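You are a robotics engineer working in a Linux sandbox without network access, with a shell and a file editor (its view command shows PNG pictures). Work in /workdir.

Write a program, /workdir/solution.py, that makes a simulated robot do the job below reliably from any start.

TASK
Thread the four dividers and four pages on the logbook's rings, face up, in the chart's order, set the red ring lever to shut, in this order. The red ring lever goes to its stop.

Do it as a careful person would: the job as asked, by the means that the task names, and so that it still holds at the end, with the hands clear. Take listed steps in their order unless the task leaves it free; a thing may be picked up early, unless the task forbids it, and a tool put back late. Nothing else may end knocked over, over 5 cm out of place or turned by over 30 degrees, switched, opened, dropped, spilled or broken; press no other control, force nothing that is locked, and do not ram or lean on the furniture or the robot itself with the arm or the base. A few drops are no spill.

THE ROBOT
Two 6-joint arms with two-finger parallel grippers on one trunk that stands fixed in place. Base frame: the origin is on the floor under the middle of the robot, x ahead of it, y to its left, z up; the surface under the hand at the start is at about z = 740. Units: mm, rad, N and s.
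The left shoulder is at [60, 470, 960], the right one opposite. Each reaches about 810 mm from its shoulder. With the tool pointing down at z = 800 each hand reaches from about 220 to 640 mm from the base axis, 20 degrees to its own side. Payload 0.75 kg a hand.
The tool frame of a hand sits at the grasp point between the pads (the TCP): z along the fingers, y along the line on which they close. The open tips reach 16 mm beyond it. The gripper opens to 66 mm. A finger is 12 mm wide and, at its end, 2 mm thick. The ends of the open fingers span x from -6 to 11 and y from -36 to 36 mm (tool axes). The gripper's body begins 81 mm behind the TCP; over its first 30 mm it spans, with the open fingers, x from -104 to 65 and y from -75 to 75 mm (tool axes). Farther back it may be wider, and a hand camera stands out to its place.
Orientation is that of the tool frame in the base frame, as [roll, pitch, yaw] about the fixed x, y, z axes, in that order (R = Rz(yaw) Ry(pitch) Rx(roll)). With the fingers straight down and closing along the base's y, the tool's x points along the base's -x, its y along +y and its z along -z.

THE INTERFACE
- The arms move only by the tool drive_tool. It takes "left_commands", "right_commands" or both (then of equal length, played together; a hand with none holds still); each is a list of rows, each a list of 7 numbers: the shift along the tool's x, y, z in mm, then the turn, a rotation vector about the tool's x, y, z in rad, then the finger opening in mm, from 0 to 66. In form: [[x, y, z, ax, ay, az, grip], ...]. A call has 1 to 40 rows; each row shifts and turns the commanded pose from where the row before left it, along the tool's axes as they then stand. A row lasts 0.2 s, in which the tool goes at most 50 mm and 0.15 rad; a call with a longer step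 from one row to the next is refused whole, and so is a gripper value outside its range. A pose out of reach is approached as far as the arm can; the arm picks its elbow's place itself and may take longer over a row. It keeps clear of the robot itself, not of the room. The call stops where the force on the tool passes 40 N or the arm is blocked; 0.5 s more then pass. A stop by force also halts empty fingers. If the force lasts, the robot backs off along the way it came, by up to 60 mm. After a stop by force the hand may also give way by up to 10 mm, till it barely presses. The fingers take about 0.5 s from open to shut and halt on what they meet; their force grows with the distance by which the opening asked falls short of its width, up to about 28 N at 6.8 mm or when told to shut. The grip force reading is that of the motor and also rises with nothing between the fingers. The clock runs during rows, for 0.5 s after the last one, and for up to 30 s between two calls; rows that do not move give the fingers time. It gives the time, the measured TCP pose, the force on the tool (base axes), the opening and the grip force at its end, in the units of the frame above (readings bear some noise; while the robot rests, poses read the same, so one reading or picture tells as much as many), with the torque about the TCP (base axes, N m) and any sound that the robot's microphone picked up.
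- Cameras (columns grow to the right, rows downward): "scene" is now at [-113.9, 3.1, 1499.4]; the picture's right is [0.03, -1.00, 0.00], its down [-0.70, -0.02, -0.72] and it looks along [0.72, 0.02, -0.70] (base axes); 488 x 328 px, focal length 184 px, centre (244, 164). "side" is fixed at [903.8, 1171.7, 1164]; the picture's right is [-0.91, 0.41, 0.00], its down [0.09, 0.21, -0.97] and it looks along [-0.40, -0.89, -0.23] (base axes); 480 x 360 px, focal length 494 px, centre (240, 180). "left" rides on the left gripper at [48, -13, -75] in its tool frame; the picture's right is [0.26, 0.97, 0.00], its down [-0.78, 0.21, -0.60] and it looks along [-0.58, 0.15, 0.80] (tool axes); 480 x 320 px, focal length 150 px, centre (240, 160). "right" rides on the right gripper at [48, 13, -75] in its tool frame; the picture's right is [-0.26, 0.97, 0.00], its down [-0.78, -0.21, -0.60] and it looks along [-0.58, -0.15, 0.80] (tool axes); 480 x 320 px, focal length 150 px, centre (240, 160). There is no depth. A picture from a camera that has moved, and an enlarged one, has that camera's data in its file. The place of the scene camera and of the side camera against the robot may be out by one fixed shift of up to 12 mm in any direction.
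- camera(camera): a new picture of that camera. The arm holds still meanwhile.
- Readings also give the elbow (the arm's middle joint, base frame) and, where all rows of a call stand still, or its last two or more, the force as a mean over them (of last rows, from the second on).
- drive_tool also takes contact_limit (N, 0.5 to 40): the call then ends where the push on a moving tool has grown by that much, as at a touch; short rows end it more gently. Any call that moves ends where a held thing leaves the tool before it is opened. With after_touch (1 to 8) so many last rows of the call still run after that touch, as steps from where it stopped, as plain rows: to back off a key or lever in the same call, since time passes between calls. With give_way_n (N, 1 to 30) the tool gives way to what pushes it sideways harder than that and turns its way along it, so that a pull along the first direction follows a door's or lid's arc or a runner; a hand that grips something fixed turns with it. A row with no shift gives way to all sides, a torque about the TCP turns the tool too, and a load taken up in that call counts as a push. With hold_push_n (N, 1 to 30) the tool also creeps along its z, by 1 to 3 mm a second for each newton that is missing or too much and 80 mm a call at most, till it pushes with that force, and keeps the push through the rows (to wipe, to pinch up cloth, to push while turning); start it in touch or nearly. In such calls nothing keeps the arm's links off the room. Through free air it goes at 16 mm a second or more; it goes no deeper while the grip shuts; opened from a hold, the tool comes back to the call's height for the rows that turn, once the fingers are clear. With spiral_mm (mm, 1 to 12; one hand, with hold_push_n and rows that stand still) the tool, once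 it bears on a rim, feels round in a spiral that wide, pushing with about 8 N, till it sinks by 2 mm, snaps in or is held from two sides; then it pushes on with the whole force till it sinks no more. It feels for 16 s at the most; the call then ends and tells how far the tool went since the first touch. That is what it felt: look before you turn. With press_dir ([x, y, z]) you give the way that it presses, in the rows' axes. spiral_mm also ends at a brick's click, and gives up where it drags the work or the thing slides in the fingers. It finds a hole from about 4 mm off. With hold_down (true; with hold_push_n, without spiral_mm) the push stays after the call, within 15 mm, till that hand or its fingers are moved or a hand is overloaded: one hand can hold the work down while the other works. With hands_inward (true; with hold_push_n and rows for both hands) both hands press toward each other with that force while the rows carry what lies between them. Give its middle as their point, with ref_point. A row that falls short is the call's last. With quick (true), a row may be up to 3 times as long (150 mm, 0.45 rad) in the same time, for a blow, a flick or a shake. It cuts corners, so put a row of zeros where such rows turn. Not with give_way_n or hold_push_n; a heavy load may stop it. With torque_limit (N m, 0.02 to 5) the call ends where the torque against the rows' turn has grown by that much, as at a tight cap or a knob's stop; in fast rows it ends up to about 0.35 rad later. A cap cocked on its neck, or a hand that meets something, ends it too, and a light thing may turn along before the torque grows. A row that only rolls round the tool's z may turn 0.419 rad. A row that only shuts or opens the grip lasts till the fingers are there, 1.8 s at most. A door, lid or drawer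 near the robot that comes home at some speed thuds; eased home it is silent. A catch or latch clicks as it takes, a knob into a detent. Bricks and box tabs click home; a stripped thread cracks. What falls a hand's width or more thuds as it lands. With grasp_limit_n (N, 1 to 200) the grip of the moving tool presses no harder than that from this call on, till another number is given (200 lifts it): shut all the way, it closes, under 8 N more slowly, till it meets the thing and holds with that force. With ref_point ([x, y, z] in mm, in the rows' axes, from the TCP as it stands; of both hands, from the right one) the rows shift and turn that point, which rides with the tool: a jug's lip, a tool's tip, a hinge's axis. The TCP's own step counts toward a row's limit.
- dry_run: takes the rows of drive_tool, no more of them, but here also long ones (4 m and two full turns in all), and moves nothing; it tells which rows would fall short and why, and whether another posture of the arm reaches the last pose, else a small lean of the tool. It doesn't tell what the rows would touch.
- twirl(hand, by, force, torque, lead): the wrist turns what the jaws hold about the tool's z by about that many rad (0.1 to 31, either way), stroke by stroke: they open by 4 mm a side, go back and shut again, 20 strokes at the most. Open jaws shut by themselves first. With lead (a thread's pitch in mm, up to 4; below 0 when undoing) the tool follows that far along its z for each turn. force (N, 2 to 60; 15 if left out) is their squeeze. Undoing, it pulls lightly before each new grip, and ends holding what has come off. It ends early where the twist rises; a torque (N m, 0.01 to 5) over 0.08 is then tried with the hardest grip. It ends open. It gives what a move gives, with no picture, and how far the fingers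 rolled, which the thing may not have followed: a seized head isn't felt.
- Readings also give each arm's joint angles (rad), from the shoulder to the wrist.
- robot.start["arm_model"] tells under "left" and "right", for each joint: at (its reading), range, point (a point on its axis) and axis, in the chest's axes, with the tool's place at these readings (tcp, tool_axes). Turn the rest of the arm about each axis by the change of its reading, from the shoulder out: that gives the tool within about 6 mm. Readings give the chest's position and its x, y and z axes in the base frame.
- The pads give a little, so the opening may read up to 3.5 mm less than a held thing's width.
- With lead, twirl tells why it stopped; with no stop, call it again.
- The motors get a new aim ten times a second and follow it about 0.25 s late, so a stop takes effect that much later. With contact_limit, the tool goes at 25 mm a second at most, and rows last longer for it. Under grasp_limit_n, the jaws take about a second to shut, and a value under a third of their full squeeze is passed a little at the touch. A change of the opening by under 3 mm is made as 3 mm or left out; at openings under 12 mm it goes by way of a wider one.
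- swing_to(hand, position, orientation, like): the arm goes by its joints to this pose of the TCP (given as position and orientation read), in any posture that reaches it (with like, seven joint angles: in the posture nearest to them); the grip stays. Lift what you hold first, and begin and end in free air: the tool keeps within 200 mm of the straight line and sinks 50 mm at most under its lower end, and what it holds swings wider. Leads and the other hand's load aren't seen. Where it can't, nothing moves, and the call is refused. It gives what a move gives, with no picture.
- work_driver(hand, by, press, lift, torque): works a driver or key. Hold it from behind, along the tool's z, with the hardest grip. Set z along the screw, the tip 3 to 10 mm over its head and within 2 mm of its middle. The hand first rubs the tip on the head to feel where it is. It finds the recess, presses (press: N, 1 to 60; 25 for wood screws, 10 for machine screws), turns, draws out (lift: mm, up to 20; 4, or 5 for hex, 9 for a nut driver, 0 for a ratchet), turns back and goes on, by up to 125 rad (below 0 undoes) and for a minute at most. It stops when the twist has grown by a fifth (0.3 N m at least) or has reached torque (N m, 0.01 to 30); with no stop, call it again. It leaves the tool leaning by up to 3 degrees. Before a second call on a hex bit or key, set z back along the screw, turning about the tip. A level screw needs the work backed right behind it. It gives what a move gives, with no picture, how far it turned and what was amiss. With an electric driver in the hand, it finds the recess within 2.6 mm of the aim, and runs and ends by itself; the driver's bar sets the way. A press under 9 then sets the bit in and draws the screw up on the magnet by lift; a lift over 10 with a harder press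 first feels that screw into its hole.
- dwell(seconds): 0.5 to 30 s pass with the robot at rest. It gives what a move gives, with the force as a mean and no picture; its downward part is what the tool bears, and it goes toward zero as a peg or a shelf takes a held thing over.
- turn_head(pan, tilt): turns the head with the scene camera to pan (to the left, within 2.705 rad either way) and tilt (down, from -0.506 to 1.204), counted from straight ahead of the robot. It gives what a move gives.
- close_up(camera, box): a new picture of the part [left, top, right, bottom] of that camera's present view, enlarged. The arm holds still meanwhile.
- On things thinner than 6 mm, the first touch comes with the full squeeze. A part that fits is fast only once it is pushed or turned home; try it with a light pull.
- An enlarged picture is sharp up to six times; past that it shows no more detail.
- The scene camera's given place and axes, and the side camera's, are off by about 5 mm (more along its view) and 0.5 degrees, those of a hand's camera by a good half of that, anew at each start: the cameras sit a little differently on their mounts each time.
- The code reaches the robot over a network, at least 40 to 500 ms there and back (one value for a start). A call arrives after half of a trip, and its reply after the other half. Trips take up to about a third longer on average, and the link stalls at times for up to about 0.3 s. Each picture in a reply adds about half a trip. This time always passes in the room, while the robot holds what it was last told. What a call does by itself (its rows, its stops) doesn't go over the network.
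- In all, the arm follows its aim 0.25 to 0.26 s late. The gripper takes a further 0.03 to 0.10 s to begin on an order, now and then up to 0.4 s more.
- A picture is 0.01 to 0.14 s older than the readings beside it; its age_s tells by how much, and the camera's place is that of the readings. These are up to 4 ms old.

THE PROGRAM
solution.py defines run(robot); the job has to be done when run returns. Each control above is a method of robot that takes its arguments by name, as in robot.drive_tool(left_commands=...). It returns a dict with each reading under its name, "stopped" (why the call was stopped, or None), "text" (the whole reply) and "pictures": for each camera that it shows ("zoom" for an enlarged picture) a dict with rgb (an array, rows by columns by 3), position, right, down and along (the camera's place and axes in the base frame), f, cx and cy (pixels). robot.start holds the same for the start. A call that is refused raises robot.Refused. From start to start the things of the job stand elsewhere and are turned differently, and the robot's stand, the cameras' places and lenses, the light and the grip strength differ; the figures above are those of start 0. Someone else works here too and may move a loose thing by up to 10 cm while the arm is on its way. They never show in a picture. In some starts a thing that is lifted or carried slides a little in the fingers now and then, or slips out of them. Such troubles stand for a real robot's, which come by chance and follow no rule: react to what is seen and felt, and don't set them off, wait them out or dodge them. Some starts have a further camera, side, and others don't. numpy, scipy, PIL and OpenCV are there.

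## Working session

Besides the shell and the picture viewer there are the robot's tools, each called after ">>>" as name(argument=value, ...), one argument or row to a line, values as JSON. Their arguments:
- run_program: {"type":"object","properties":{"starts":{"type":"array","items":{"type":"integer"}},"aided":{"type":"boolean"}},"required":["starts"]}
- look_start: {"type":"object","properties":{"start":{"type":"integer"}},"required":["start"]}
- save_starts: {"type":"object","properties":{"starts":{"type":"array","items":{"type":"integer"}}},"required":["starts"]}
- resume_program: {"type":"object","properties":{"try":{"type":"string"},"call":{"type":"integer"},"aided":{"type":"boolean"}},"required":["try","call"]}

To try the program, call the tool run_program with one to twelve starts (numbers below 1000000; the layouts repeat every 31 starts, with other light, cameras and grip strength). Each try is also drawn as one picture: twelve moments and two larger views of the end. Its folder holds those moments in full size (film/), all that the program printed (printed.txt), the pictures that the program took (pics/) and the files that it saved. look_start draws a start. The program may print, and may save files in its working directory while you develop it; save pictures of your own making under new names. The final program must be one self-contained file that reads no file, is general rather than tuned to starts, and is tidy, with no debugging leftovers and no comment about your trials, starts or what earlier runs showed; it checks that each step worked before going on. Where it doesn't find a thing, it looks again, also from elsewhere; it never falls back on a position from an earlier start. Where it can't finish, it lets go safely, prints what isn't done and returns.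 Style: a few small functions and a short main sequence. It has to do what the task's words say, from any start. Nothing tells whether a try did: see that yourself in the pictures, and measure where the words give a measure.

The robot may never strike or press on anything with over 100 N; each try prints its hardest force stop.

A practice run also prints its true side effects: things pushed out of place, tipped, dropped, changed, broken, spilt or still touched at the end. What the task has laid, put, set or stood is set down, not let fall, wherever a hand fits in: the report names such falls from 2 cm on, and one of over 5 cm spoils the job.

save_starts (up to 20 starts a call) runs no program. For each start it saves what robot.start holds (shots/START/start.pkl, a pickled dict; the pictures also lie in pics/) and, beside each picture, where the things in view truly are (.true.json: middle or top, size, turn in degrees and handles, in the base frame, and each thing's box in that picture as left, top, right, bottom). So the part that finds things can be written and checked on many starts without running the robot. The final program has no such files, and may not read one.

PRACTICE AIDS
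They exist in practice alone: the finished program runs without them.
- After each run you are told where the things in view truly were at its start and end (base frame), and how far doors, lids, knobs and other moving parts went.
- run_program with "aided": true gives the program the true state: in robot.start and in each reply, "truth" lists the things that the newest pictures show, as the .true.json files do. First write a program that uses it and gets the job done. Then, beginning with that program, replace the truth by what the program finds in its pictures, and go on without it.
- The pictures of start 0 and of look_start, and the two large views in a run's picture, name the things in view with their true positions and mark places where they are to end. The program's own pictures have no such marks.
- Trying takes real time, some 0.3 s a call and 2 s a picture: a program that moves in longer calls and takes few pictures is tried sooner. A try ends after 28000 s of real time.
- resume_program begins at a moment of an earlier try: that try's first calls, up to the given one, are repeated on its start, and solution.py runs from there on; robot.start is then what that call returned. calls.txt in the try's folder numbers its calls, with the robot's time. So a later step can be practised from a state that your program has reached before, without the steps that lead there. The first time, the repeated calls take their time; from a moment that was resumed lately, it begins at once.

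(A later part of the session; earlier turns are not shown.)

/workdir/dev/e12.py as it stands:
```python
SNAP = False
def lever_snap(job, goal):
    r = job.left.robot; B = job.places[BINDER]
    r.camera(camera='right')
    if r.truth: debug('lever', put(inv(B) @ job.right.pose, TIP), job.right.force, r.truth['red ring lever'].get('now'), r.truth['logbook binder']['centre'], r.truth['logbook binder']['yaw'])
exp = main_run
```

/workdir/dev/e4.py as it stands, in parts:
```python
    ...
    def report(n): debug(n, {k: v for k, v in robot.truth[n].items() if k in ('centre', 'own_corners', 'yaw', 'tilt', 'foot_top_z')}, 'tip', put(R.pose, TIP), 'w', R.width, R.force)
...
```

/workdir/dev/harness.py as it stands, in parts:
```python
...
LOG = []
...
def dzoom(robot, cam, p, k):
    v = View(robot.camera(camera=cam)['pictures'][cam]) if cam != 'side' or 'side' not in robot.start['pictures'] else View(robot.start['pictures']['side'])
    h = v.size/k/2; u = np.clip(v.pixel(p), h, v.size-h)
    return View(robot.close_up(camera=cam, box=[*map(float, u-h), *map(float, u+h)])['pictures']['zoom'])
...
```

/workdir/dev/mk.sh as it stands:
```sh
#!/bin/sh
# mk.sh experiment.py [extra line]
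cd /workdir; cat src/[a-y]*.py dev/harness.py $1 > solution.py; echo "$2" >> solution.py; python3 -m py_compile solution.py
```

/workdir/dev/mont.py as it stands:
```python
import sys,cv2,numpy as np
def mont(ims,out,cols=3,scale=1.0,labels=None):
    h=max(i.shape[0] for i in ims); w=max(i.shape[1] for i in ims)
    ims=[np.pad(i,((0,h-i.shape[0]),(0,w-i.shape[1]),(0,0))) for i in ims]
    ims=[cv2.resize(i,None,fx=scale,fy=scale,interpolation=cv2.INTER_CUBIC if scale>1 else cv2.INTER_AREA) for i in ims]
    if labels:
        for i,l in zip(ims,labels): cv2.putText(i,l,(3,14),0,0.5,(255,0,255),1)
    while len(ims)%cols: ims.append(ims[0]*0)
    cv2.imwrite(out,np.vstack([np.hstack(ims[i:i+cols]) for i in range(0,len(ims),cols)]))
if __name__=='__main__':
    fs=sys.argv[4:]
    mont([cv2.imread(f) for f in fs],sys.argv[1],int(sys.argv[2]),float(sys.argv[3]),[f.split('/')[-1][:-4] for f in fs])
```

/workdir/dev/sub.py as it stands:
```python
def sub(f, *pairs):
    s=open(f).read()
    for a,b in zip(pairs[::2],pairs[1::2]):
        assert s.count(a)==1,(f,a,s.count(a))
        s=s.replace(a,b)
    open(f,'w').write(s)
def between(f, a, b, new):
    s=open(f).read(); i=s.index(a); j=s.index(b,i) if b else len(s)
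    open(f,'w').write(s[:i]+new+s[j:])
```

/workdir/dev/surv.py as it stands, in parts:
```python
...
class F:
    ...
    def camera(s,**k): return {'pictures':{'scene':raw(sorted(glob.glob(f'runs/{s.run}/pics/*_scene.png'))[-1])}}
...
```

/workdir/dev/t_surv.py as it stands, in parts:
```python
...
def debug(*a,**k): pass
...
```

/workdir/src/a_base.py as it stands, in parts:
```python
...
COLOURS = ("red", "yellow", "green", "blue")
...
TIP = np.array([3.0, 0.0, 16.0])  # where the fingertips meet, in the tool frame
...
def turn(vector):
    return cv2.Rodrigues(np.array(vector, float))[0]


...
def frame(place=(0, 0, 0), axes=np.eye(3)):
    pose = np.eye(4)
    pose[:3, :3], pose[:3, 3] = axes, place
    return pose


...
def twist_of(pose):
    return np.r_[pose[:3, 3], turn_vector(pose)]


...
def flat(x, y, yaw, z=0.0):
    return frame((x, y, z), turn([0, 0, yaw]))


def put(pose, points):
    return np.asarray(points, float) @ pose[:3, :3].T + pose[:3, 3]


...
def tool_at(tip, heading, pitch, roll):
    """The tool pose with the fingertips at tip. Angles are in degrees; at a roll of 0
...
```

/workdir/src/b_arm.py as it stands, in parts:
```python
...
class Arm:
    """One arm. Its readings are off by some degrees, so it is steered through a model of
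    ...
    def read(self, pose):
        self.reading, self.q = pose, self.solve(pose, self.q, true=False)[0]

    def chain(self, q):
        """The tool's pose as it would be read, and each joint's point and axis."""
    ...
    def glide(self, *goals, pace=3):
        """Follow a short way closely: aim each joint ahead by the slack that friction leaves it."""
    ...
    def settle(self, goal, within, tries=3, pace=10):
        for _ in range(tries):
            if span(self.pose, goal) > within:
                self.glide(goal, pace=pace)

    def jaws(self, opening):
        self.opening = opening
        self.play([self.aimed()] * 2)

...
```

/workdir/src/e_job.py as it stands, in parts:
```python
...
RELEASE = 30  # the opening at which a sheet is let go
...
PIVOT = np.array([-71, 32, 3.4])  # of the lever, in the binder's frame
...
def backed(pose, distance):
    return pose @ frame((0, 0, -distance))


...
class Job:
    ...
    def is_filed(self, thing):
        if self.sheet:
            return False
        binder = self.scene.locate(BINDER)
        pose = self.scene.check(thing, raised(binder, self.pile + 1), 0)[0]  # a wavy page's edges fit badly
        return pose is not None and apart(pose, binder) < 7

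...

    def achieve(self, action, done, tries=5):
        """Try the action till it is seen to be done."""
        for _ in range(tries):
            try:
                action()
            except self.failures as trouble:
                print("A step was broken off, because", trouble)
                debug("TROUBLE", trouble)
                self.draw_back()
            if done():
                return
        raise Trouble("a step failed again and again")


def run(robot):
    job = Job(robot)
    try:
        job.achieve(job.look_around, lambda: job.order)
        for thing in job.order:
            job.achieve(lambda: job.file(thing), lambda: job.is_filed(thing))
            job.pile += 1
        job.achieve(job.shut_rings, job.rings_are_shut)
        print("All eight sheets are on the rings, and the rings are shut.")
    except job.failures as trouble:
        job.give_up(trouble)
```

View /tmp/a.png

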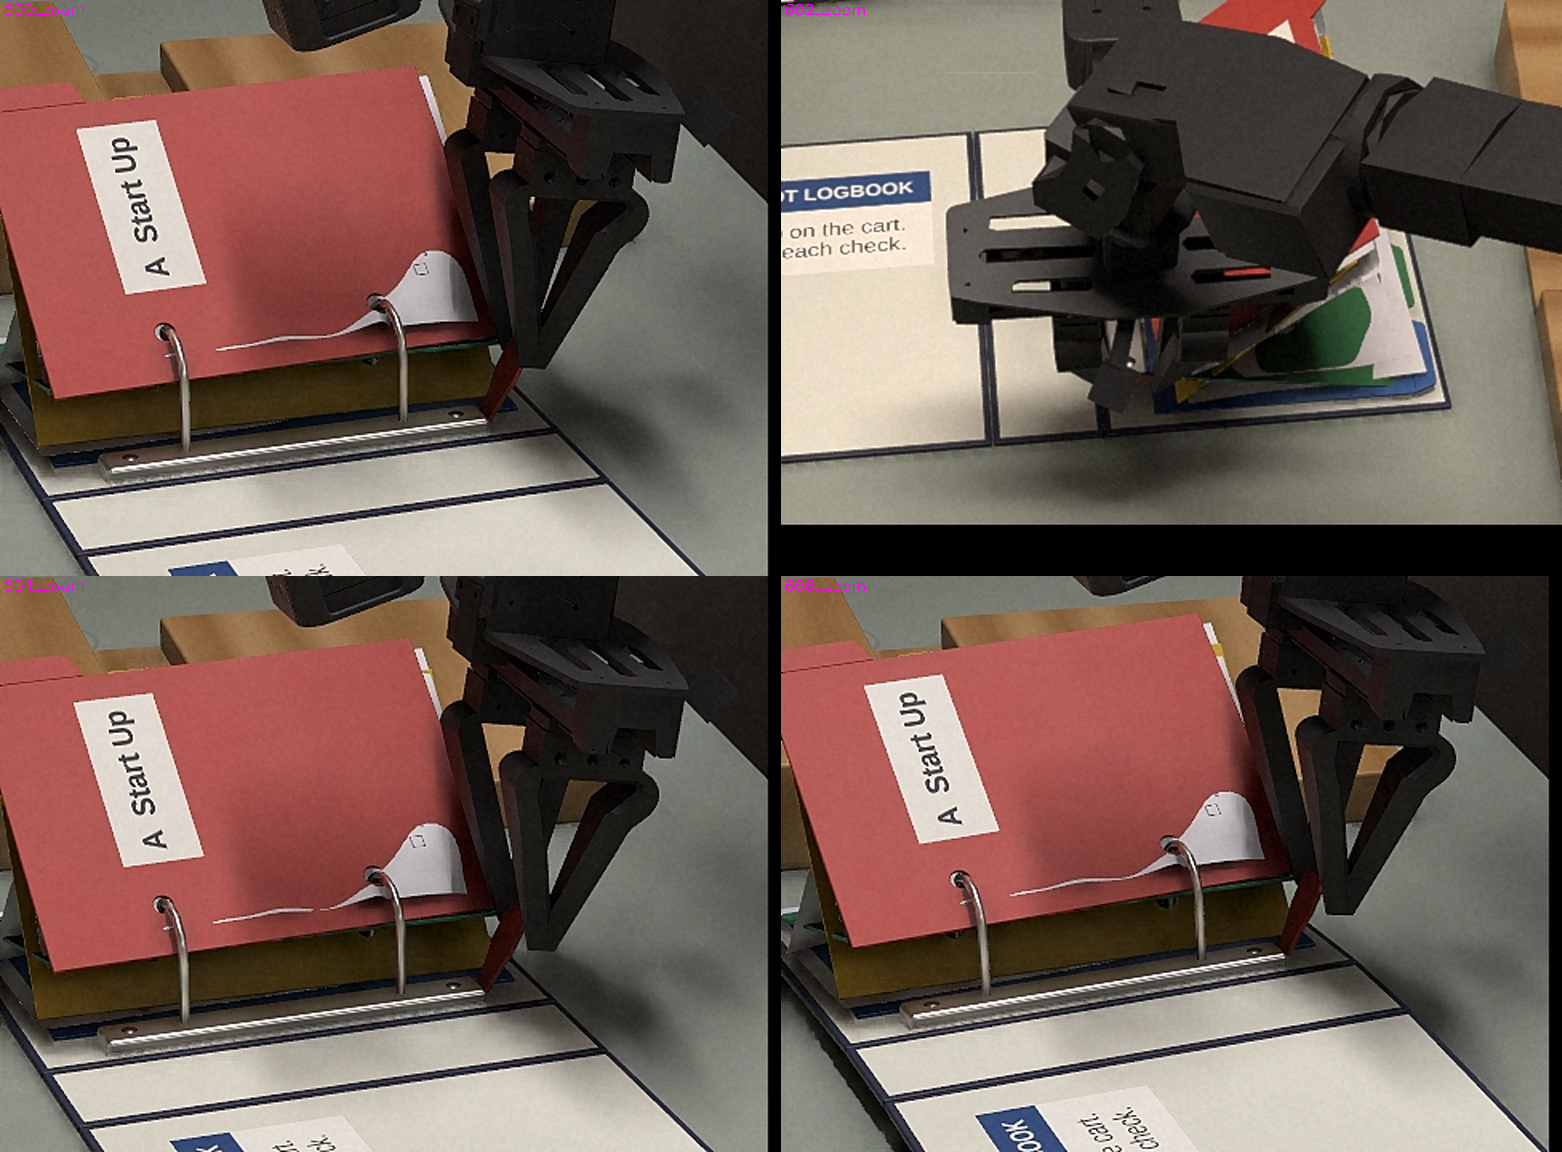

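```bash
cd /workdir && cat > dev/e25.py <<'E'
def exp(robot):
    st = robot.start
    print(st['right_position'], st['right_orientation'], st['right_width'], st['right_force'], st['stopped'])
    robot.start['pictures'].update(robot.camera(camera='right')['pictures']); robot.start['pictures'].update(robot.camera(camera='side')['pictures'])
    arm = Arm(robot, 'right'); arm.opening = 0
    arm.aim = arm.chain(arm.q + (arm.slack[1] - arm.slack[0]) / 2)[0]
    def shot():
        dzoom(robot, 'side', (450, -15, 765), 6); t = robot.truth
        print(len(LOG), put(arm.pose, TIP), arm.width, arm.force, t['red ring lever'].get('now'), t['red ring lever']['pivot'], t['logbook binder']['centre'], t['logbook binder']['yaw'], t['yellow divider']['centre'], t['red divider']['centre'])
    shot(); dzoom(robot, 'right', put(arm.pose, TIP), 3); dzoom(robot, 'left', (420, -40, 750), 5); dzoom(robot, 'scene', (470, -15, 775), 6)
    goal = frame([416.8, -6.1, 783.2], Rotation.from_euler('xyz', [3.135, 0.154, -3.068]).as_matrix())
    for _ in range(2): arm.glide(goal, pace=10); shot()
E
sh dev/mk.sh dev/e25.py
```

```text
(no output)
```

>>> resume_program(
  try="059_start611838",
  call=539,
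  aided=true,
)

```text
start 611838: the program ran to its end; ended at 842 s after 13 calls; force stops 0; side effects: logbook lever is still touched; picture: runs/065_start611838/film.png
truly, at the start (base frame, mm): blue divider middle [565.0, 267.0, 786.0], turned -92.0 degrees; shut down page middle [380.0, -254.0, 762.0], its own corners [[294.0, -204.0, 761.0], [294.0, -312.0, 762.0], [465.0, -312.0, 762.0], [465.0, -204.0, 762.0]], 100% lying open; green divider middle [548.0, -413.0, 786.0], turned -88.0 degrees; cameras page middle [380.0, 436.0, 762.0], its own corners [[295.0, 486.0, 761.0], [295.0, 378.0, 761.0], [466.0, 378.0, 762.0], [466.0, 486.0, 762.0]], 100% lying open; yellow divider middle [549.0, 445.0, 786.0], turned -98.0 degrees; batteries page middle [380.0, -388.0, 762.0], its own corners [[294.0, -338.0, 761.0], [294.0, -446.0, 761.0], [465.0, -446.0, 762.0], [465.0, -338.0, 762.0]], 100% lying open; red divider middle [545.0, -245.0, 786.0], turned -92.0 degrees; start up page middle [380.0, 302.0, 762.0], its own corners [[295.0, 352.0, 761.0], [295.0, 244.0, 761.0], [466.0, 244.0, 762.0], [466.0, 352.0, 762.0]], 100% lying open; logbook binder middle [509.0, -64.0, 756.0], turned -85.0 degrees; red ring lever middle [418.0, -7.0, 751.0], turned to 45.0 degrees (shut 0.0, open 45.0); logbook ring bow middle [503.0, 13.0, 774.0], turned to 45.0 degrees (shut 0.0, open 45.0); logbook spine middle [501.0, 39.0, 741.0], turned to -0.0 degrees (shut 90.0, open 0.0); logbook front cover middle [493.0, 141.0, 741.0], turned to -0.0 degrees (shut 90.0, open 0.0)
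truly, at the end (base frame, mm): blue divider middle [502.0, -73.0, 745.0], turned -87.0 degrees; green divider middle [504.0, -74.0, 747.0], turned -87.0 degrees; cameras page middle [504.0, -69.0, 748.0], its own corners [[415.0, -25.0, 750.0], [423.0, -133.0, 749.0], [593.0, -120.0, 747.0], [585.0, -13.0, 748.0]], 100% lying open; yellow divider middle [505.0, -72.0, 749.0], turned -86.0 degrees; batteries page middle [505.0, -68.0, 750.0], its own corners [[415.0, -26.0, 752.0], [425.0, -134.0, 751.0], [595.0, -118.0, 749.0], [585.0, -11.0, 750.0]], 100% lying open; red divider middle [505.0, -75.0, 751.0], turned -86.0 degrees; start up page middle [504.0, -68.0, 753.0], its own corners [[414.0, -26.0, 753.0], [424.0, -134.0, 753.0], [594.0, -119.0, 751.0], [585.0, -11.0, 752.0]], 100% lying open; logbook binder middle [505.0, -61.0, 758.0], turned -85.0 degrees; red ring lever middle [421.0, -4.0, 764.0], turned to -0.0 degrees (shut 0.0, open 45.0); logbook ring bow middle [501.0, -8.0, 777.0], turned to -0.0 degrees (shut 0.0, open 45.0); logbook spine middle [496.0, 41.0, 743.0], turned to -1.9 degrees (shut 90.0, open 0.0); logbook front cover middle [488.0, 143.0, 743.0], turned to 1.4 degrees (shut 90.0, open 0.0); filing chart middle [787.0, 84.0, 873.0], turned -84.0 degrees
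truly, parts that move: red ring lever turns from 0 (shut) to 45 (open) degrees: 45 at the start, -0 to 45 on the way, -0 at the end; logbook ring bow turns from 0 (shut) to 45 (open) degrees: 45 at the start, -0 to 45 on the way, -0 at the end; logbook spine turns from 90 (shut) to 0 (open) degrees: -0 at the start, -3 to -0 on the way, -1.9 at the end; logbook front cover turns from 90 (shut) to 0 (open) degrees: -0 at the start, -0 to 2.2 on the way, 1.4 at the end
[410.7, -7.7, 773.6] [-3.138, 0.339, -3.072] 17.1 [2.9, 5.1, -2.0] None
3 [413.2  -7.6 757.5] 17.1 [ 2.9  5.1 -2. ] 29.0 [434.0, -3.0, 746.0] [510.0, -62.0, 756.0] -86.0 [511.0, -73.0, 748.0] [511.0, -75.0, 750.0]
11 [416.1  -5.4 772.3] 17.1 [-5.8 -8.1 -1.7] -0.0 [428.0, -2.0, 751.0] [504.0, -61.0, 759.0] -86.0 [504.0, -72.0, 751.0] [504.0, -74.0, 752.0]
13 [416.2  -6.3 769.7] 17.1 [-2.6 -3.9 -2.1] -0.0 [429.0, -3.0, 749.0] [505.0, -61.0, 758.0] -85.0 [505.0, -72.0, 749.0] [505.0, -75.0, 751.0]
```

```bash
cd /workdir; export OPENBLAS_NUM_THREADS=1; d=runs/065_start611838/pics; python3 dev/mont.py /tmp/a.png 3 1.2 $(ls $d/*zoom.png | tail -6)
```

```text
(no output)
```

View /tmp/a.png

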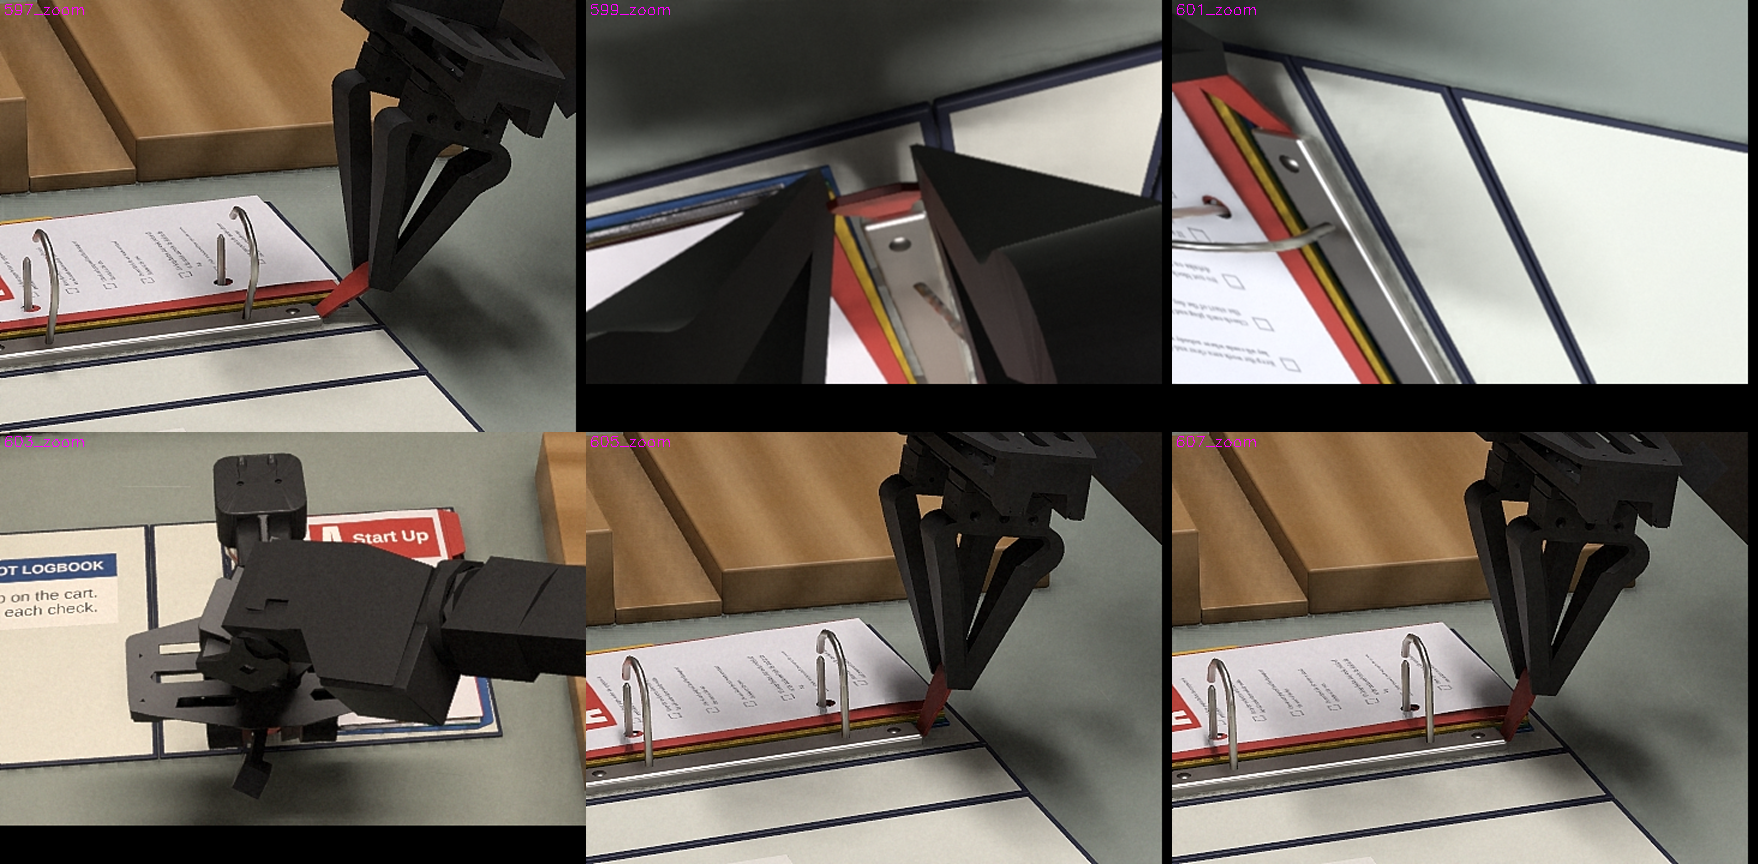

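```bash
cd /workdir && cat > dev/e26.py <<'E'
PITCH = 48; N = 60
def exp(robot):
    robot.start['pictures'].update(robot.camera(camera='right')['pictures']); robot.start['pictures'].update(robot.camera(camera='side')['pictures'])
    arm = Arm(robot, 'right'); arm.opening = 0; rng = np.random.default_rng(1)
    arm.aim = arm.chain(arm.q + (arm.slack[1] - arm.slack[0]) / 2)[0]
    grip = frame(-PIVOT) @ tool_at((-94.5, 32, 7.5), 0, PITCH, -90)
    def look():
        dzoom(robot, 'side', (450, -15, 775), 6); t = robot.truth; l = t['red ring lever']
        return flat(*l['pivot'][:2], np.arctan2(l['axis'][0], -l['axis'][1]), 746) @ frame(-PIVOT), l['now'], max(t[c + ' divider']['centre'][2] for c in COLOURS)
    B, now, top = look()
    off = arm.pose @ inv(frame(PIVOT) @ grip) @ inv(B)
    def arc_of(B, noise=0): return [off @ B @ frame(PIVOT + noise, turn([0, np.radians(44) * s, 0])) @ grip for s in np.linspace(0, 1, 5)]
    arc = arc_of(B); B0 = B; out = []
    for i in range(N):
        for pose in arc[1:]: arm.settle(pose, 1.5, 2)
        w = arm.width; arm.jaws(RELEASE)
        B1, now, top = look(); debug('cycle', i, w, now, top, twist_of(inv(B) @ B1)[:2])
        out.append(f'{now:.0f}/{top:.0f}')
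        if top > 756: break
        if now < 5:
            arm.settle(arc_of(B1)[-1] @ frame((0, 0, 3)), 1, 3); arm.jaws(0)
            back = arc_of(B0); arm.glide(*[p @ frame((0, 0, 3)) for p in back[3:0:-1]], pace=4); arm.jaws(RELEASE)
        arm.glide(backed(arm.pose, 12))
        B, now, top = look(); debug('open', now, top)
        if top > 756: out.append('on opening'); break
        arc = arc_of(B, rng.normal(size=3) * .8)
        arm.settle(backed(arc[0], 8), 1.5, pace=4); arm.settle(arc[0], 1.5, pace=2); arm.jaws(0)
    print(len(out), ' '.join(out))
E
sh dev/mk.sh dev/e26.py
```

```text
(no output)
```

>>> resume_program(
  try="059_start611838",
  call=535,
  aided=true,
)

```text
start 611838: the program ran to its end; ended at 1337 s after 273 calls; force stops 0; side effects: none; picture: runs/066_start611838/film.png
truly, at the start (base frame, mm): blue divider middle [565.0, 267.0, 786.0], turned -92.0 degrees; shut down page middle [380.0, -254.0, 762.0], its own corners [[294.0, -204.0, 761.0], [294.0, -312.0, 762.0], [465.0, -312.0, 762.0], [465.0, -204.0, 762.0]], 100% lying open; green divider middle [548.0, -413.0, 786.0], turned -88.0 degrees; cameras page middle [380.0, 436.0, 762.0], its own corners [[295.0, 486.0, 761.0], [295.0, 378.0, 761.0], [466.0, 378.0, 762.0], [466.0, 486.0, 762.0]], 100% lying open; yellow divider middle [549.0, 445.0, 786.0], turned -98.0 degrees; batteries page middle [380.0, -388.0, 762.0], its own corners [[294.0, -338.0, 761.0], [294.0, -446.0, 761.0], [465.0, -446.0, 762.0], [465.0, -338.0, 762.0]], 100% lying open; red divider middle [545.0, -245.0, 786.0], turned -92.0 degrees; start up page middle [380.0, 302.0, 762.0], its own corners [[295.0, 352.0, 761.0], [295.0, 244.0, 761.0], [466.0, 244.0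, 762.0], [466.0, 352.0, 762.0]], 100% lying open; logbook binder middle [509.0, -64.0, 756.0], turned -85.0 degrees; red ring lever middle [418.0, -7.0, 751.0], turned to 45.0 degrees (shut 0.0, open 45.0); logbook ring bow middle [503.0, 13.0, 774.0], turned to 45.0 degrees (shut 0.0, open 45.0); logbook spine middle [501.0, 39.0, 741.0], turned to -0.0 degrees (shut 90.0, open 0.0); logbook front cover middle [493.0, 141.0, 741.0], turned to -0.0 degrees (shut 90.0, open 0.0)
truly, at the end (base frame, mm): blue divider middle [515.0, -77.0, 744.0], turned -90.0 degrees; green divider middle [515.0, -77.0, 746.0], turned -90.0 degrees; cameras page middle [515.0, -74.0, 747.0], its own corners [[429.0, -25.0, 747.0], [431.0, -133.0, 747.0], [602.0, -130.0, 747.0], [600.0, -22.0, 747.0]], 100% lying open; yellow divider middle [517.0, -77.0, 748.0], turned -90.0 degrees; red divider middle [516.0, -78.0, 750.0], turned -89.0 degrees; start up page middle [516.0, -73.0, 751.0], its own corners [[429.0, -26.0, 750.0], [432.0, -133.0, 750.0], [603.0, -128.0, 751.0], [600.0, -20.0, 749.0]], 100% lying open; logbook binder middle [517.0, -64.0, 756.0], turned -89.0 degrees; red ring lever middle [437.0, -2.0, 761.0], turned to -0.0 degrees (shut 0.0, open 45.0); logbook ring bow middle [516.0, -11.0, 775.0], turned to -0.0 degrees (shut 0.0, open 45.0); logbook spine middle [515.0, 39.0, 741.0], turned to -0.0 degrees (shut 90.0, open 0.0); logbook front cover middle [512.0, 141.0, 741.0], turned to -0.0 degrees (shut 90.0, open 0.0); filing chart middle [787.0, 84.0, 873.0], turned -84.0 degrees
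truly, parts that move: red ring lever turns from 0 (shut) to 45 (open) degrees: 45 at the start, -0 to 45 on the way, -0 at the end; logbook ring bow turns from 0 (shut) to 45 (open) degrees: 45 at the start, -0 to 45 on the way, -0 at the end; logbook spine turns from 90 (shut) to 0 (open) degrees: -0 at the start, -3 to 0.1 on the way, -0 at the end; logbook front cover turns from 90 (shut) to 0 (open) degrees: -0 at the start, -0.1 to 2.2 on the way, -0 at the end
273 TROUBLE a way is out of the right arm's reach settle
```

```bash
cd /workdir; cat runs/066_start611838/dbg.txt | paste - - | cut -c1-110
```

```text
12 cycle 0 17.1 -0.0 750.0 [ 1.5 -2.9]	20 open 45.0 750.0
33 cycle 1 17.1 -0.0 750.0 [ 2.6 -1.9]	41 open 45.0 750.0
56 cycle 2 17.1 -0.0 750.0 [ 1.6 -1.8]	64 open 45.0 750.0
79 cycle 3 17.1 -0.0 750.0 [ 0.5 -3.8]	87 open 45.0 750.0
102 cycle 4 17.1 -0.0 750.0 [ 0.5 -3.8]	110 open -0.0 750.0
121 cycle 5 0.0 -0.0 750.0 [10.7 -1.4]	129 open 45.0 750.0
143 cycle 6 17.1 -0.0 750.0 [ 0.1 -4.5]	151 open 45.0 750.0
165 cycle 7 17.1 -0.0 750.0 [-1.5 -3.6]	173 open -0.0 750.0
186 cycle 8 0.0 -0.0 750.0 [10.7 -0.4]	194 open 45.0 750.0
209 cycle 9 17.1 -0.0 750.0 [ 2.  -4.4]	216 open 45.0 750.0
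229 cycle 10 17.1 -0.0 750.0 [ 2.4 -4.9]	237 open 45.0 750.0
251 cycle 11 17.1 -0.0 750.0 [ 3.  -7.6]	258 open -0.0 750.0
273 cycle 12 0.0 -0.0 750.0 [13.1  0.2]	
```

```bash
cd /workdir && python3 - <<'E'
exec(open('dev/sub.py').read())
sub('src/e_job.py',
'''        print("All eight sheets are on the rings, and the rings are shut.")
''','''        job.report()
''',
'''    def achieve(self, action, done, tries=5):''','''    def report(self):
        if self.is_filed(self.order[-1]):
            print("All eight sheets are on the rings, and the rings are shut.")
        else:
            print("The rings are shut, but the sheets no longer lie flat in the binder.")

    def achieve(self, action, done, tries=5):''')
E
sh dev/mk.sh dev/e12.py
```

```text
(no output)
```

>>> run_program(
  starts=[190223,1106,551752,1094,1099,1020,1111,1104,777041,743774,1004,611838],
)

```text
start 190223: the program ran to its end; ended at 1010 s after 627 calls; force stops 0; side effects: none; picture: runs/067_start190223/film.png
truly, at the start (base frame, mm): blue divider middle [546.0, 267.0, 786.0], turned -96.0 degrees; shut down page middle [380.0, -254.0, 762.0], its own corners [[295.0, -204.0, 761.0], [294.0, -312.0, 762.0], [465.0, -312.0, 762.0], [465.0, -204.0, 762.0]], 100% lying open; green divider middle [537.0, -426.0, 786.0], turned -90.0 degrees; cameras page middle [380.0, 436.0, 762.0], its own corners [[295.0, 486.0, 761.0], [295.0, 378.0, 761.0], [465.0, 378.0, 762.0], [465.0, 486.0, 762.0]], 100% lying open; yellow divider middle [554.0, 450.0, 786.0], turned -89.0 degrees; batteries page middle [380.0, -388.0, 762.0], its own corners [[295.0, -338.0, 761.0], [295.0, -446.0, 761.0], [465.0, -446.0, 762.0], [465.0, -338.0, 762.0]], 100% lying open;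 red divider middle [568.0, -250.0, 786.0], turned -90.0 degrees; start up page middle [380.0, 302.0, 762.0], its own corners [[295.0, 352.0, 761.0], [295.0, 244.0, 761.0], [465.0, 244.0, 762.0], [465.0, 352.0, 762.0]], 100% lying open; logbook binder middle [473.0, -83.0, 756.0], turned -95.0 degrees; red ring lever middle [392.0, -12.0, 751.0], turned to 45.0 degrees (shut 0.0, open 45.0); logbook ring bow middle [480.0, -6.0, 774.0], turned to 45.0 degrees (shut 0.0, open 45.0); logbook front cover middle [491.0, 121.0, 741.0], turned to -0.0 degrees (shut 90.0, open 0.0); logbook spine middle [482.0, 19.0, 741.0], turned to -0.0 degrees (shut 90.0, open 0.0)
truly, at the end (base frame, mm): blue divider middle [478.0, -93.0, 744.0], turned -95.0 degrees; shut down page middle [473.0, -90.0, 745.0], its own corners [[394.0, -31.0, 745.0], [382.0, -138.0, 745.0], [552.0, -158.0, 745.0], [564.0, -50.0, 745.0]], 100% lying open; green divider middle [477.0, -93.0, 746.0], turned -96.0 degrees; cameras page middle [474.0, -90.0, 747.0], its own corners [[394.0, -31.0, 747.0], [382.0, -139.0, 747.0], [552.0, -157.0, 747.0], [564.0, -50.0, 747.0]], 100% lying open; yellow divider middle [476.0, -94.0, 748.0], turned -96.0 degrees; batteries page middle [473.0, -90.0, 749.0], its own corners [[394.0, -31.0, 749.0], [382.0, -138.0, 749.0], [552.0, -157.0, 749.0], [564.0, -50.0, 749.0]], 100% lying open; red divider middle [476.0, -96.0, 750.0], turned -95.0 degrees; start up page middle [475.0, -89.0, 751.0], its own corners [[394.0, -32.0, 751.0], [385.0, -140.0, 750.0], [555.0, -155.0, 750.0], [565.0, -47.0, 751.0]], 100% lying open; logbook binder middle [477.0, -82.0, 756.0], turned -95.0 degrees; red ring lever middle [404.0, -12.0, 761.0], turned to -0.0 degrees (shut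 0.0, open 45.0)
truly, parts that move: red ring lever turns from 0 (shut) to 45 (open) degrees: 45 at the start, -0 to 45 on the way, -0 at the end; logbook ring bow turns from 0 (shut) to 45 (open) degrees: 45 at the start, -0 to 45 on the way, -0 at the end; logbook front cover turns from 90 (shut) to 0 (open) degrees: -0 at the start, -0 to 1.3 on the way, -0 at the end; logbook spine turns from 90 (shut) to 0 (open) degrees: -0 at the start, -1.7 to -0 on the way, -0 at the end; hole punch lever turns from 0 (shut) to 16 (open) degrees: -0 at the start, -0 to -0 on the way, -0 at the end
All eight sheets are on the rings, and the rings are shut.

start 1106: the program ran to its end; ended at 1096 s after 649 calls; force stops 0; side effects: none; picture: runs/067_start1106/film.png
truly, at the start (base frame, mm): blue divider middle [558.0, 232.0, 786.0], turned -86.0 degrees; shut down page middle [380.0, -304.0, 762.0], its own corners [[295.0, -254.0, 761.0], [294.0, -362.0, 762.0], [465.0, -362.0, 762.0], [465.0, -254.0, 762.0]], 100% lying open; green divider middle [555.0, -461.0, 786.0], turned -85.0 degrees; cameras page middle [380.0, 386.0, 762.0], its own corners [[295.0, 436.0, 761.0], [295.0, 328.0, 761.0], [465.0, 328.0, 762.0], [465.0, 436.0, 762.0]], 100% lying open; yellow divider middle [545.0, 391.0, 786.0], turned -95.0 degrees; batteries page middle [380.0, -438.0, 762.0], its own corners [[295.0, -388.0, 761.0], [295.0, -496.0, 761.0], [465.0, -496.0, 762.0], [465.0, -388.0, 762.0]], 100% lying open; red divider middle [568.0, -300.0, 786.0], turned -90.0 degrees; start up page middle [380.0, 252.0, 762.0], its own corners [[295.0, 302.0, 761.0], [295.0, 194.0, 761.0], [465.0, 194.0, 762.0], [465.0, 302.0, 762.0]], 100% lying open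; logbook binder middle [426.0, -118.0, 756.0], turned -81.0 degrees; red ring lever middle [330.0, -69.0, 751.0], turned to 45.0 degrees (shut 0.0, open 45.0); logbook front cover middle [393.0, 85.0, 741.0], turned to -0.0 degrees (shut 90.0, open 0.0); logbook ring bow middle [413.0, -42.0, 774.0], turned to 45.0 degrees (shut 0.0, open 45.0); logbook spine middle [409.0, -16.0, 741.0], turned to -0.0 degrees (shut 90.0, open 0.0); box file middle [805.0, -550.0, 920.0], turned -90.0 degrees
truly, at the end (base frame, mm): blue divider middle [432.0, -125.0, 744.0], turned -80.0 degrees; shut down page middle [429.0, -124.0, 745.0], its own corners [[337.0, -88.0, 745.0], [353.0, -195.0, 745.0], [522.0, -168.0, 745.0], [505.0, -61.0, 745.0]], 100% lying open; green divider middle [430.0, -124.0, 746.0], turned -81.0 degrees; cameras page middle [428.0, -121.0, 747.0], its own corners [[336.0, -86.0, 747.0], [352.0, -192.0, 747.0], [521.0, -165.0, 747.0], [504.0, -59.0, 747.0]], 100% lying open; yellow divider middle [429.0, -126.0, 748.0], turned -80.0 degrees; batteries page middle [428.0, -121.0, 749.0], its own corners [[336.0, -85.0, 749.0], [352.0, -192.0, 749.0], [521.0, -165.0, 749.0], [504.0, -59.0, 749.0]], 100% lying open; red divider middle [431.0, -126.0, 750.0], turned -79.0 degrees; start up page middle [428.0, -121.0, 751.0], its own corners [[336.0, -86.0, 751.0], [353.0, -192.0, 750.0], [522.0, -165.0, 750.0], [505.0, -58.0, 751.0]], 100% lying open; logbook binder middle [428.0, -114.0, 756.0], turned -81.0 degrees; red ring lever middle [341.0, -63.0, 761.0], turned to -0.0 degrees (shut 0.0, open 45.0)
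truly, parts that move: red ring lever turns from 0 (shut) to 45 (open) degrees: 45 at the start, -0 to 45 on the way, -0 at the end; logbook front cover turns from 90 (shut) to 0 (open) degrees: -0 at the start, -0 to 1.3 on the way, -0 at the end; logbook ring bow turns from 0 (shut) to 45 (open) degrees: 45 at the start, -0 to 45 on the way, -0 at the end; logbook spine turns from 90 (shut) to 0 (open) degrees: -0 at the start, -1.7 to -0 on the way, -0 at the end; hole punch lever turns from 0 (shut) to 16 (open) degrees: -0 at the start, -0 to -0 on the way, -0 at the end
All eight sheets are on the rings, and the rings are shut.

start 551752: the program ran to its end; ended at 1127 s after 605 calls; force stops 0; side effects: none; picture: runs/067_start551752/film.png
truly, at the start (base frame, mm): blue divider middle [558.0, 288.0, 786.0], turned -91.0 degrees; shut down page middle [380.0, -254.0, 762.0], its own corners [[294.0, -204.0, 761.0], [294.0, -312.0, 762.0], [465.0, -312.0, 762.0], [465.0, -204.0, 762.0]], 100% lying open; green divider middle [562.0, -423.0, 786.0], turned -86.0 degrees; cameras page middle [380.0, 436.0, 762.0], its own corners [[295.0, 486.0, 761.0], [295.0, 378.0, 761.0], [466.0, 378.0, 762.0], [466.0, 486.0, 762.0]], 100% lying open; yellow divider middle [558.0, 444.0, 786.0], turned -88.0 degrees; batteries page middle [380.0, -388.0, 762.0], its own corners [[294.0, -338.0, 761.0], [294.0, -446.0, 761.0], [465.0, -446.0, 762.0], [465.0, -338.0, 762.0]], 100% lying open; red divider middle [540.0, -250.0, 786.0], turned -90.0 degrees; start up page middle [380.0, 302.0, 762.0], its own corners [[295.0, 352.0, 761.0], [295.0, 244.0, 761.0], [466.0, 244.0, 762.0], [466.0, 352.0, 762.0]], 100% lying open; logbook binder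 middle [458.0, -71.0, 756.0], turned -100.0 degrees; red ring lever middle [383.0, 7.0, 751.0], turned to 45.0 degrees (shut 0.0, open 45.0); logbook ring bow middle [471.0, 5.0, 774.0], turned to 45.0 degrees (shut 0.0, open 45.0); logbook front cover middle [493.0, 132.0, 741.0], turned to -0.0 degrees (shut 90.0, open 0.0); logbook spine middle [476.0, 31.0, 741.0], turned to -0.0 degrees (shut 90.0, open 0.0)
truly, at the end (base frame, mm): blue divider middle [458.0, -81.0, 744.0], turned -101.0 degrees; shut down page middle [456.0, -75.0, 745.0], its own corners [[384.0, -7.0, 745.0], [359.0, -112.0, 745.0], [525.0, -151.0, 745.0], [551.0, -46.0, 745.0]], 100% lying open; green divider middle [459.0, -81.0, 746.0], turned -101.0 degrees; cameras page middle [456.0, -75.0, 747.0], its own corners [[384.0, -7.0, 747.0], [359.0, -112.0, 747.0], [526.0, -152.0, 747.0], [551.0, -46.0, 747.0]], 100% lying open; yellow divider middle [459.0, -79.0, 748.0], turned -102.0 degrees; batteries page middle [457.0, -76.0, 749.0], its own corners [[385.0, -9.0, 749.0], [361.0, -114.0, 749.0], [528.0, -151.0, 749.0], [551.0, -46.0, 749.0]], 100% lying open; red divider middle [459.0, -80.0, 750.0], turned -102.0 degrees; start up page middle [459.0, -77.0, 751.0], its own corners [[385.0, -12.0, 751.0], [365.0, -118.0, 750.0], [533.0, -150.0, 750.0], [553.0, -44.0, 751.0]], 100% lying open; logbook binder middle [460.0, -68.0, 756.0], turned -102.0 degrees; red ring lever middle [396.0, 11.0, 761.0], turned to -0.0 degrees (shut 0.0, open 45.0)
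truly, parts that move: red ring lever turns from 0 (shut) to 45 (open) degrees: 45 at the start, -0 to 45 on the way, -0 at the end; logbook ring bow turns from 0 (shut) to 45 (open) degrees: 45 at the start, -0 to 45 on the way, -0 at the end; logbook front cover turns from 90 (shut) to 0 (open) degrees: -0 at the start, -0.1 to 1.2 on the way, -0 at the end; logbook spine turns from 90 (shut) to 0 (open) degrees: -0 at the start, -1.6 to -0 on the way, -0 at the end; hole punch lever turns from 0 (shut) to 16 (open) degrees: -0 at the start, -0 to -0 on the way, -0 at the end
All eight sheets are on the rings, and the rings are shut.

start 1094: the program ran to its end; ended at 978 s after 562 calls; force stops 0; side effects: none; picture: runs/067_start1094/film.png
truly, at the start (base frame, mm): blue divider middle [553.0, 284.0, 786.0], turned -83.0 degrees; shut down page middle [380.0, -254.0, 762.0], its own corners [[294.0, -204.0, 761.0], [294.0, -312.0, 762.0], [465.0, -312.0, 762.0], [465.0, -204.0, 762.0]], 100% lying open; green divider middle [551.0, -410.0, 786.0], turned -96.0 degrees; cameras page middle [380.0, 436.0, 762.0], its own corners [[295.0, 486.0, 761.0], [295.0, 378.0, 761.0], [466.0, 378.0, 762.0], [466.0, 486.0, 762.0]], 100% lying open; yellow divider middle [565.0, 453.0, 786.0], turned -94.0 degrees; batteries page middle [380.0, -388.0, 762.0], its own corners [[294.0, -338.0, 761.0], [294.0, -446.0, 761.0], [465.0, -446.0, 762.0], [465.0, -338.0, 762.0]], 100% lying open; red divider middle [554.0, -253.0, 786.0], turned -90.0 degrees; start up page middle [380.0, 302.0, 762.0], its own corners [[295.0, 352.0, 761.0], [295.0, 244.0, 761.0], [466.0, 244.0, 762.0], [466.0, 352.0, 762.0]], 100% lying open; logbook binder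 middle [446.0, -87.0, 756.0], turned -93.0 degrees; red ring lever middle [363.0, -18.0, 751.0], turned to 45.0 degrees (shut 0.0, open 45.0); logbook ring bow middle [450.0, -10.0, 774.0], turned to 45.0 degrees (shut 0.0, open 45.0); logbook front cover middle [457.0, 118.0, 741.0], turned to -0.0 degrees (shut 90.0, open 0.0); logbook spine middle [452.0, 16.0, 741.0], turned to -0.0 degrees (shut 90.0, open 0.0)
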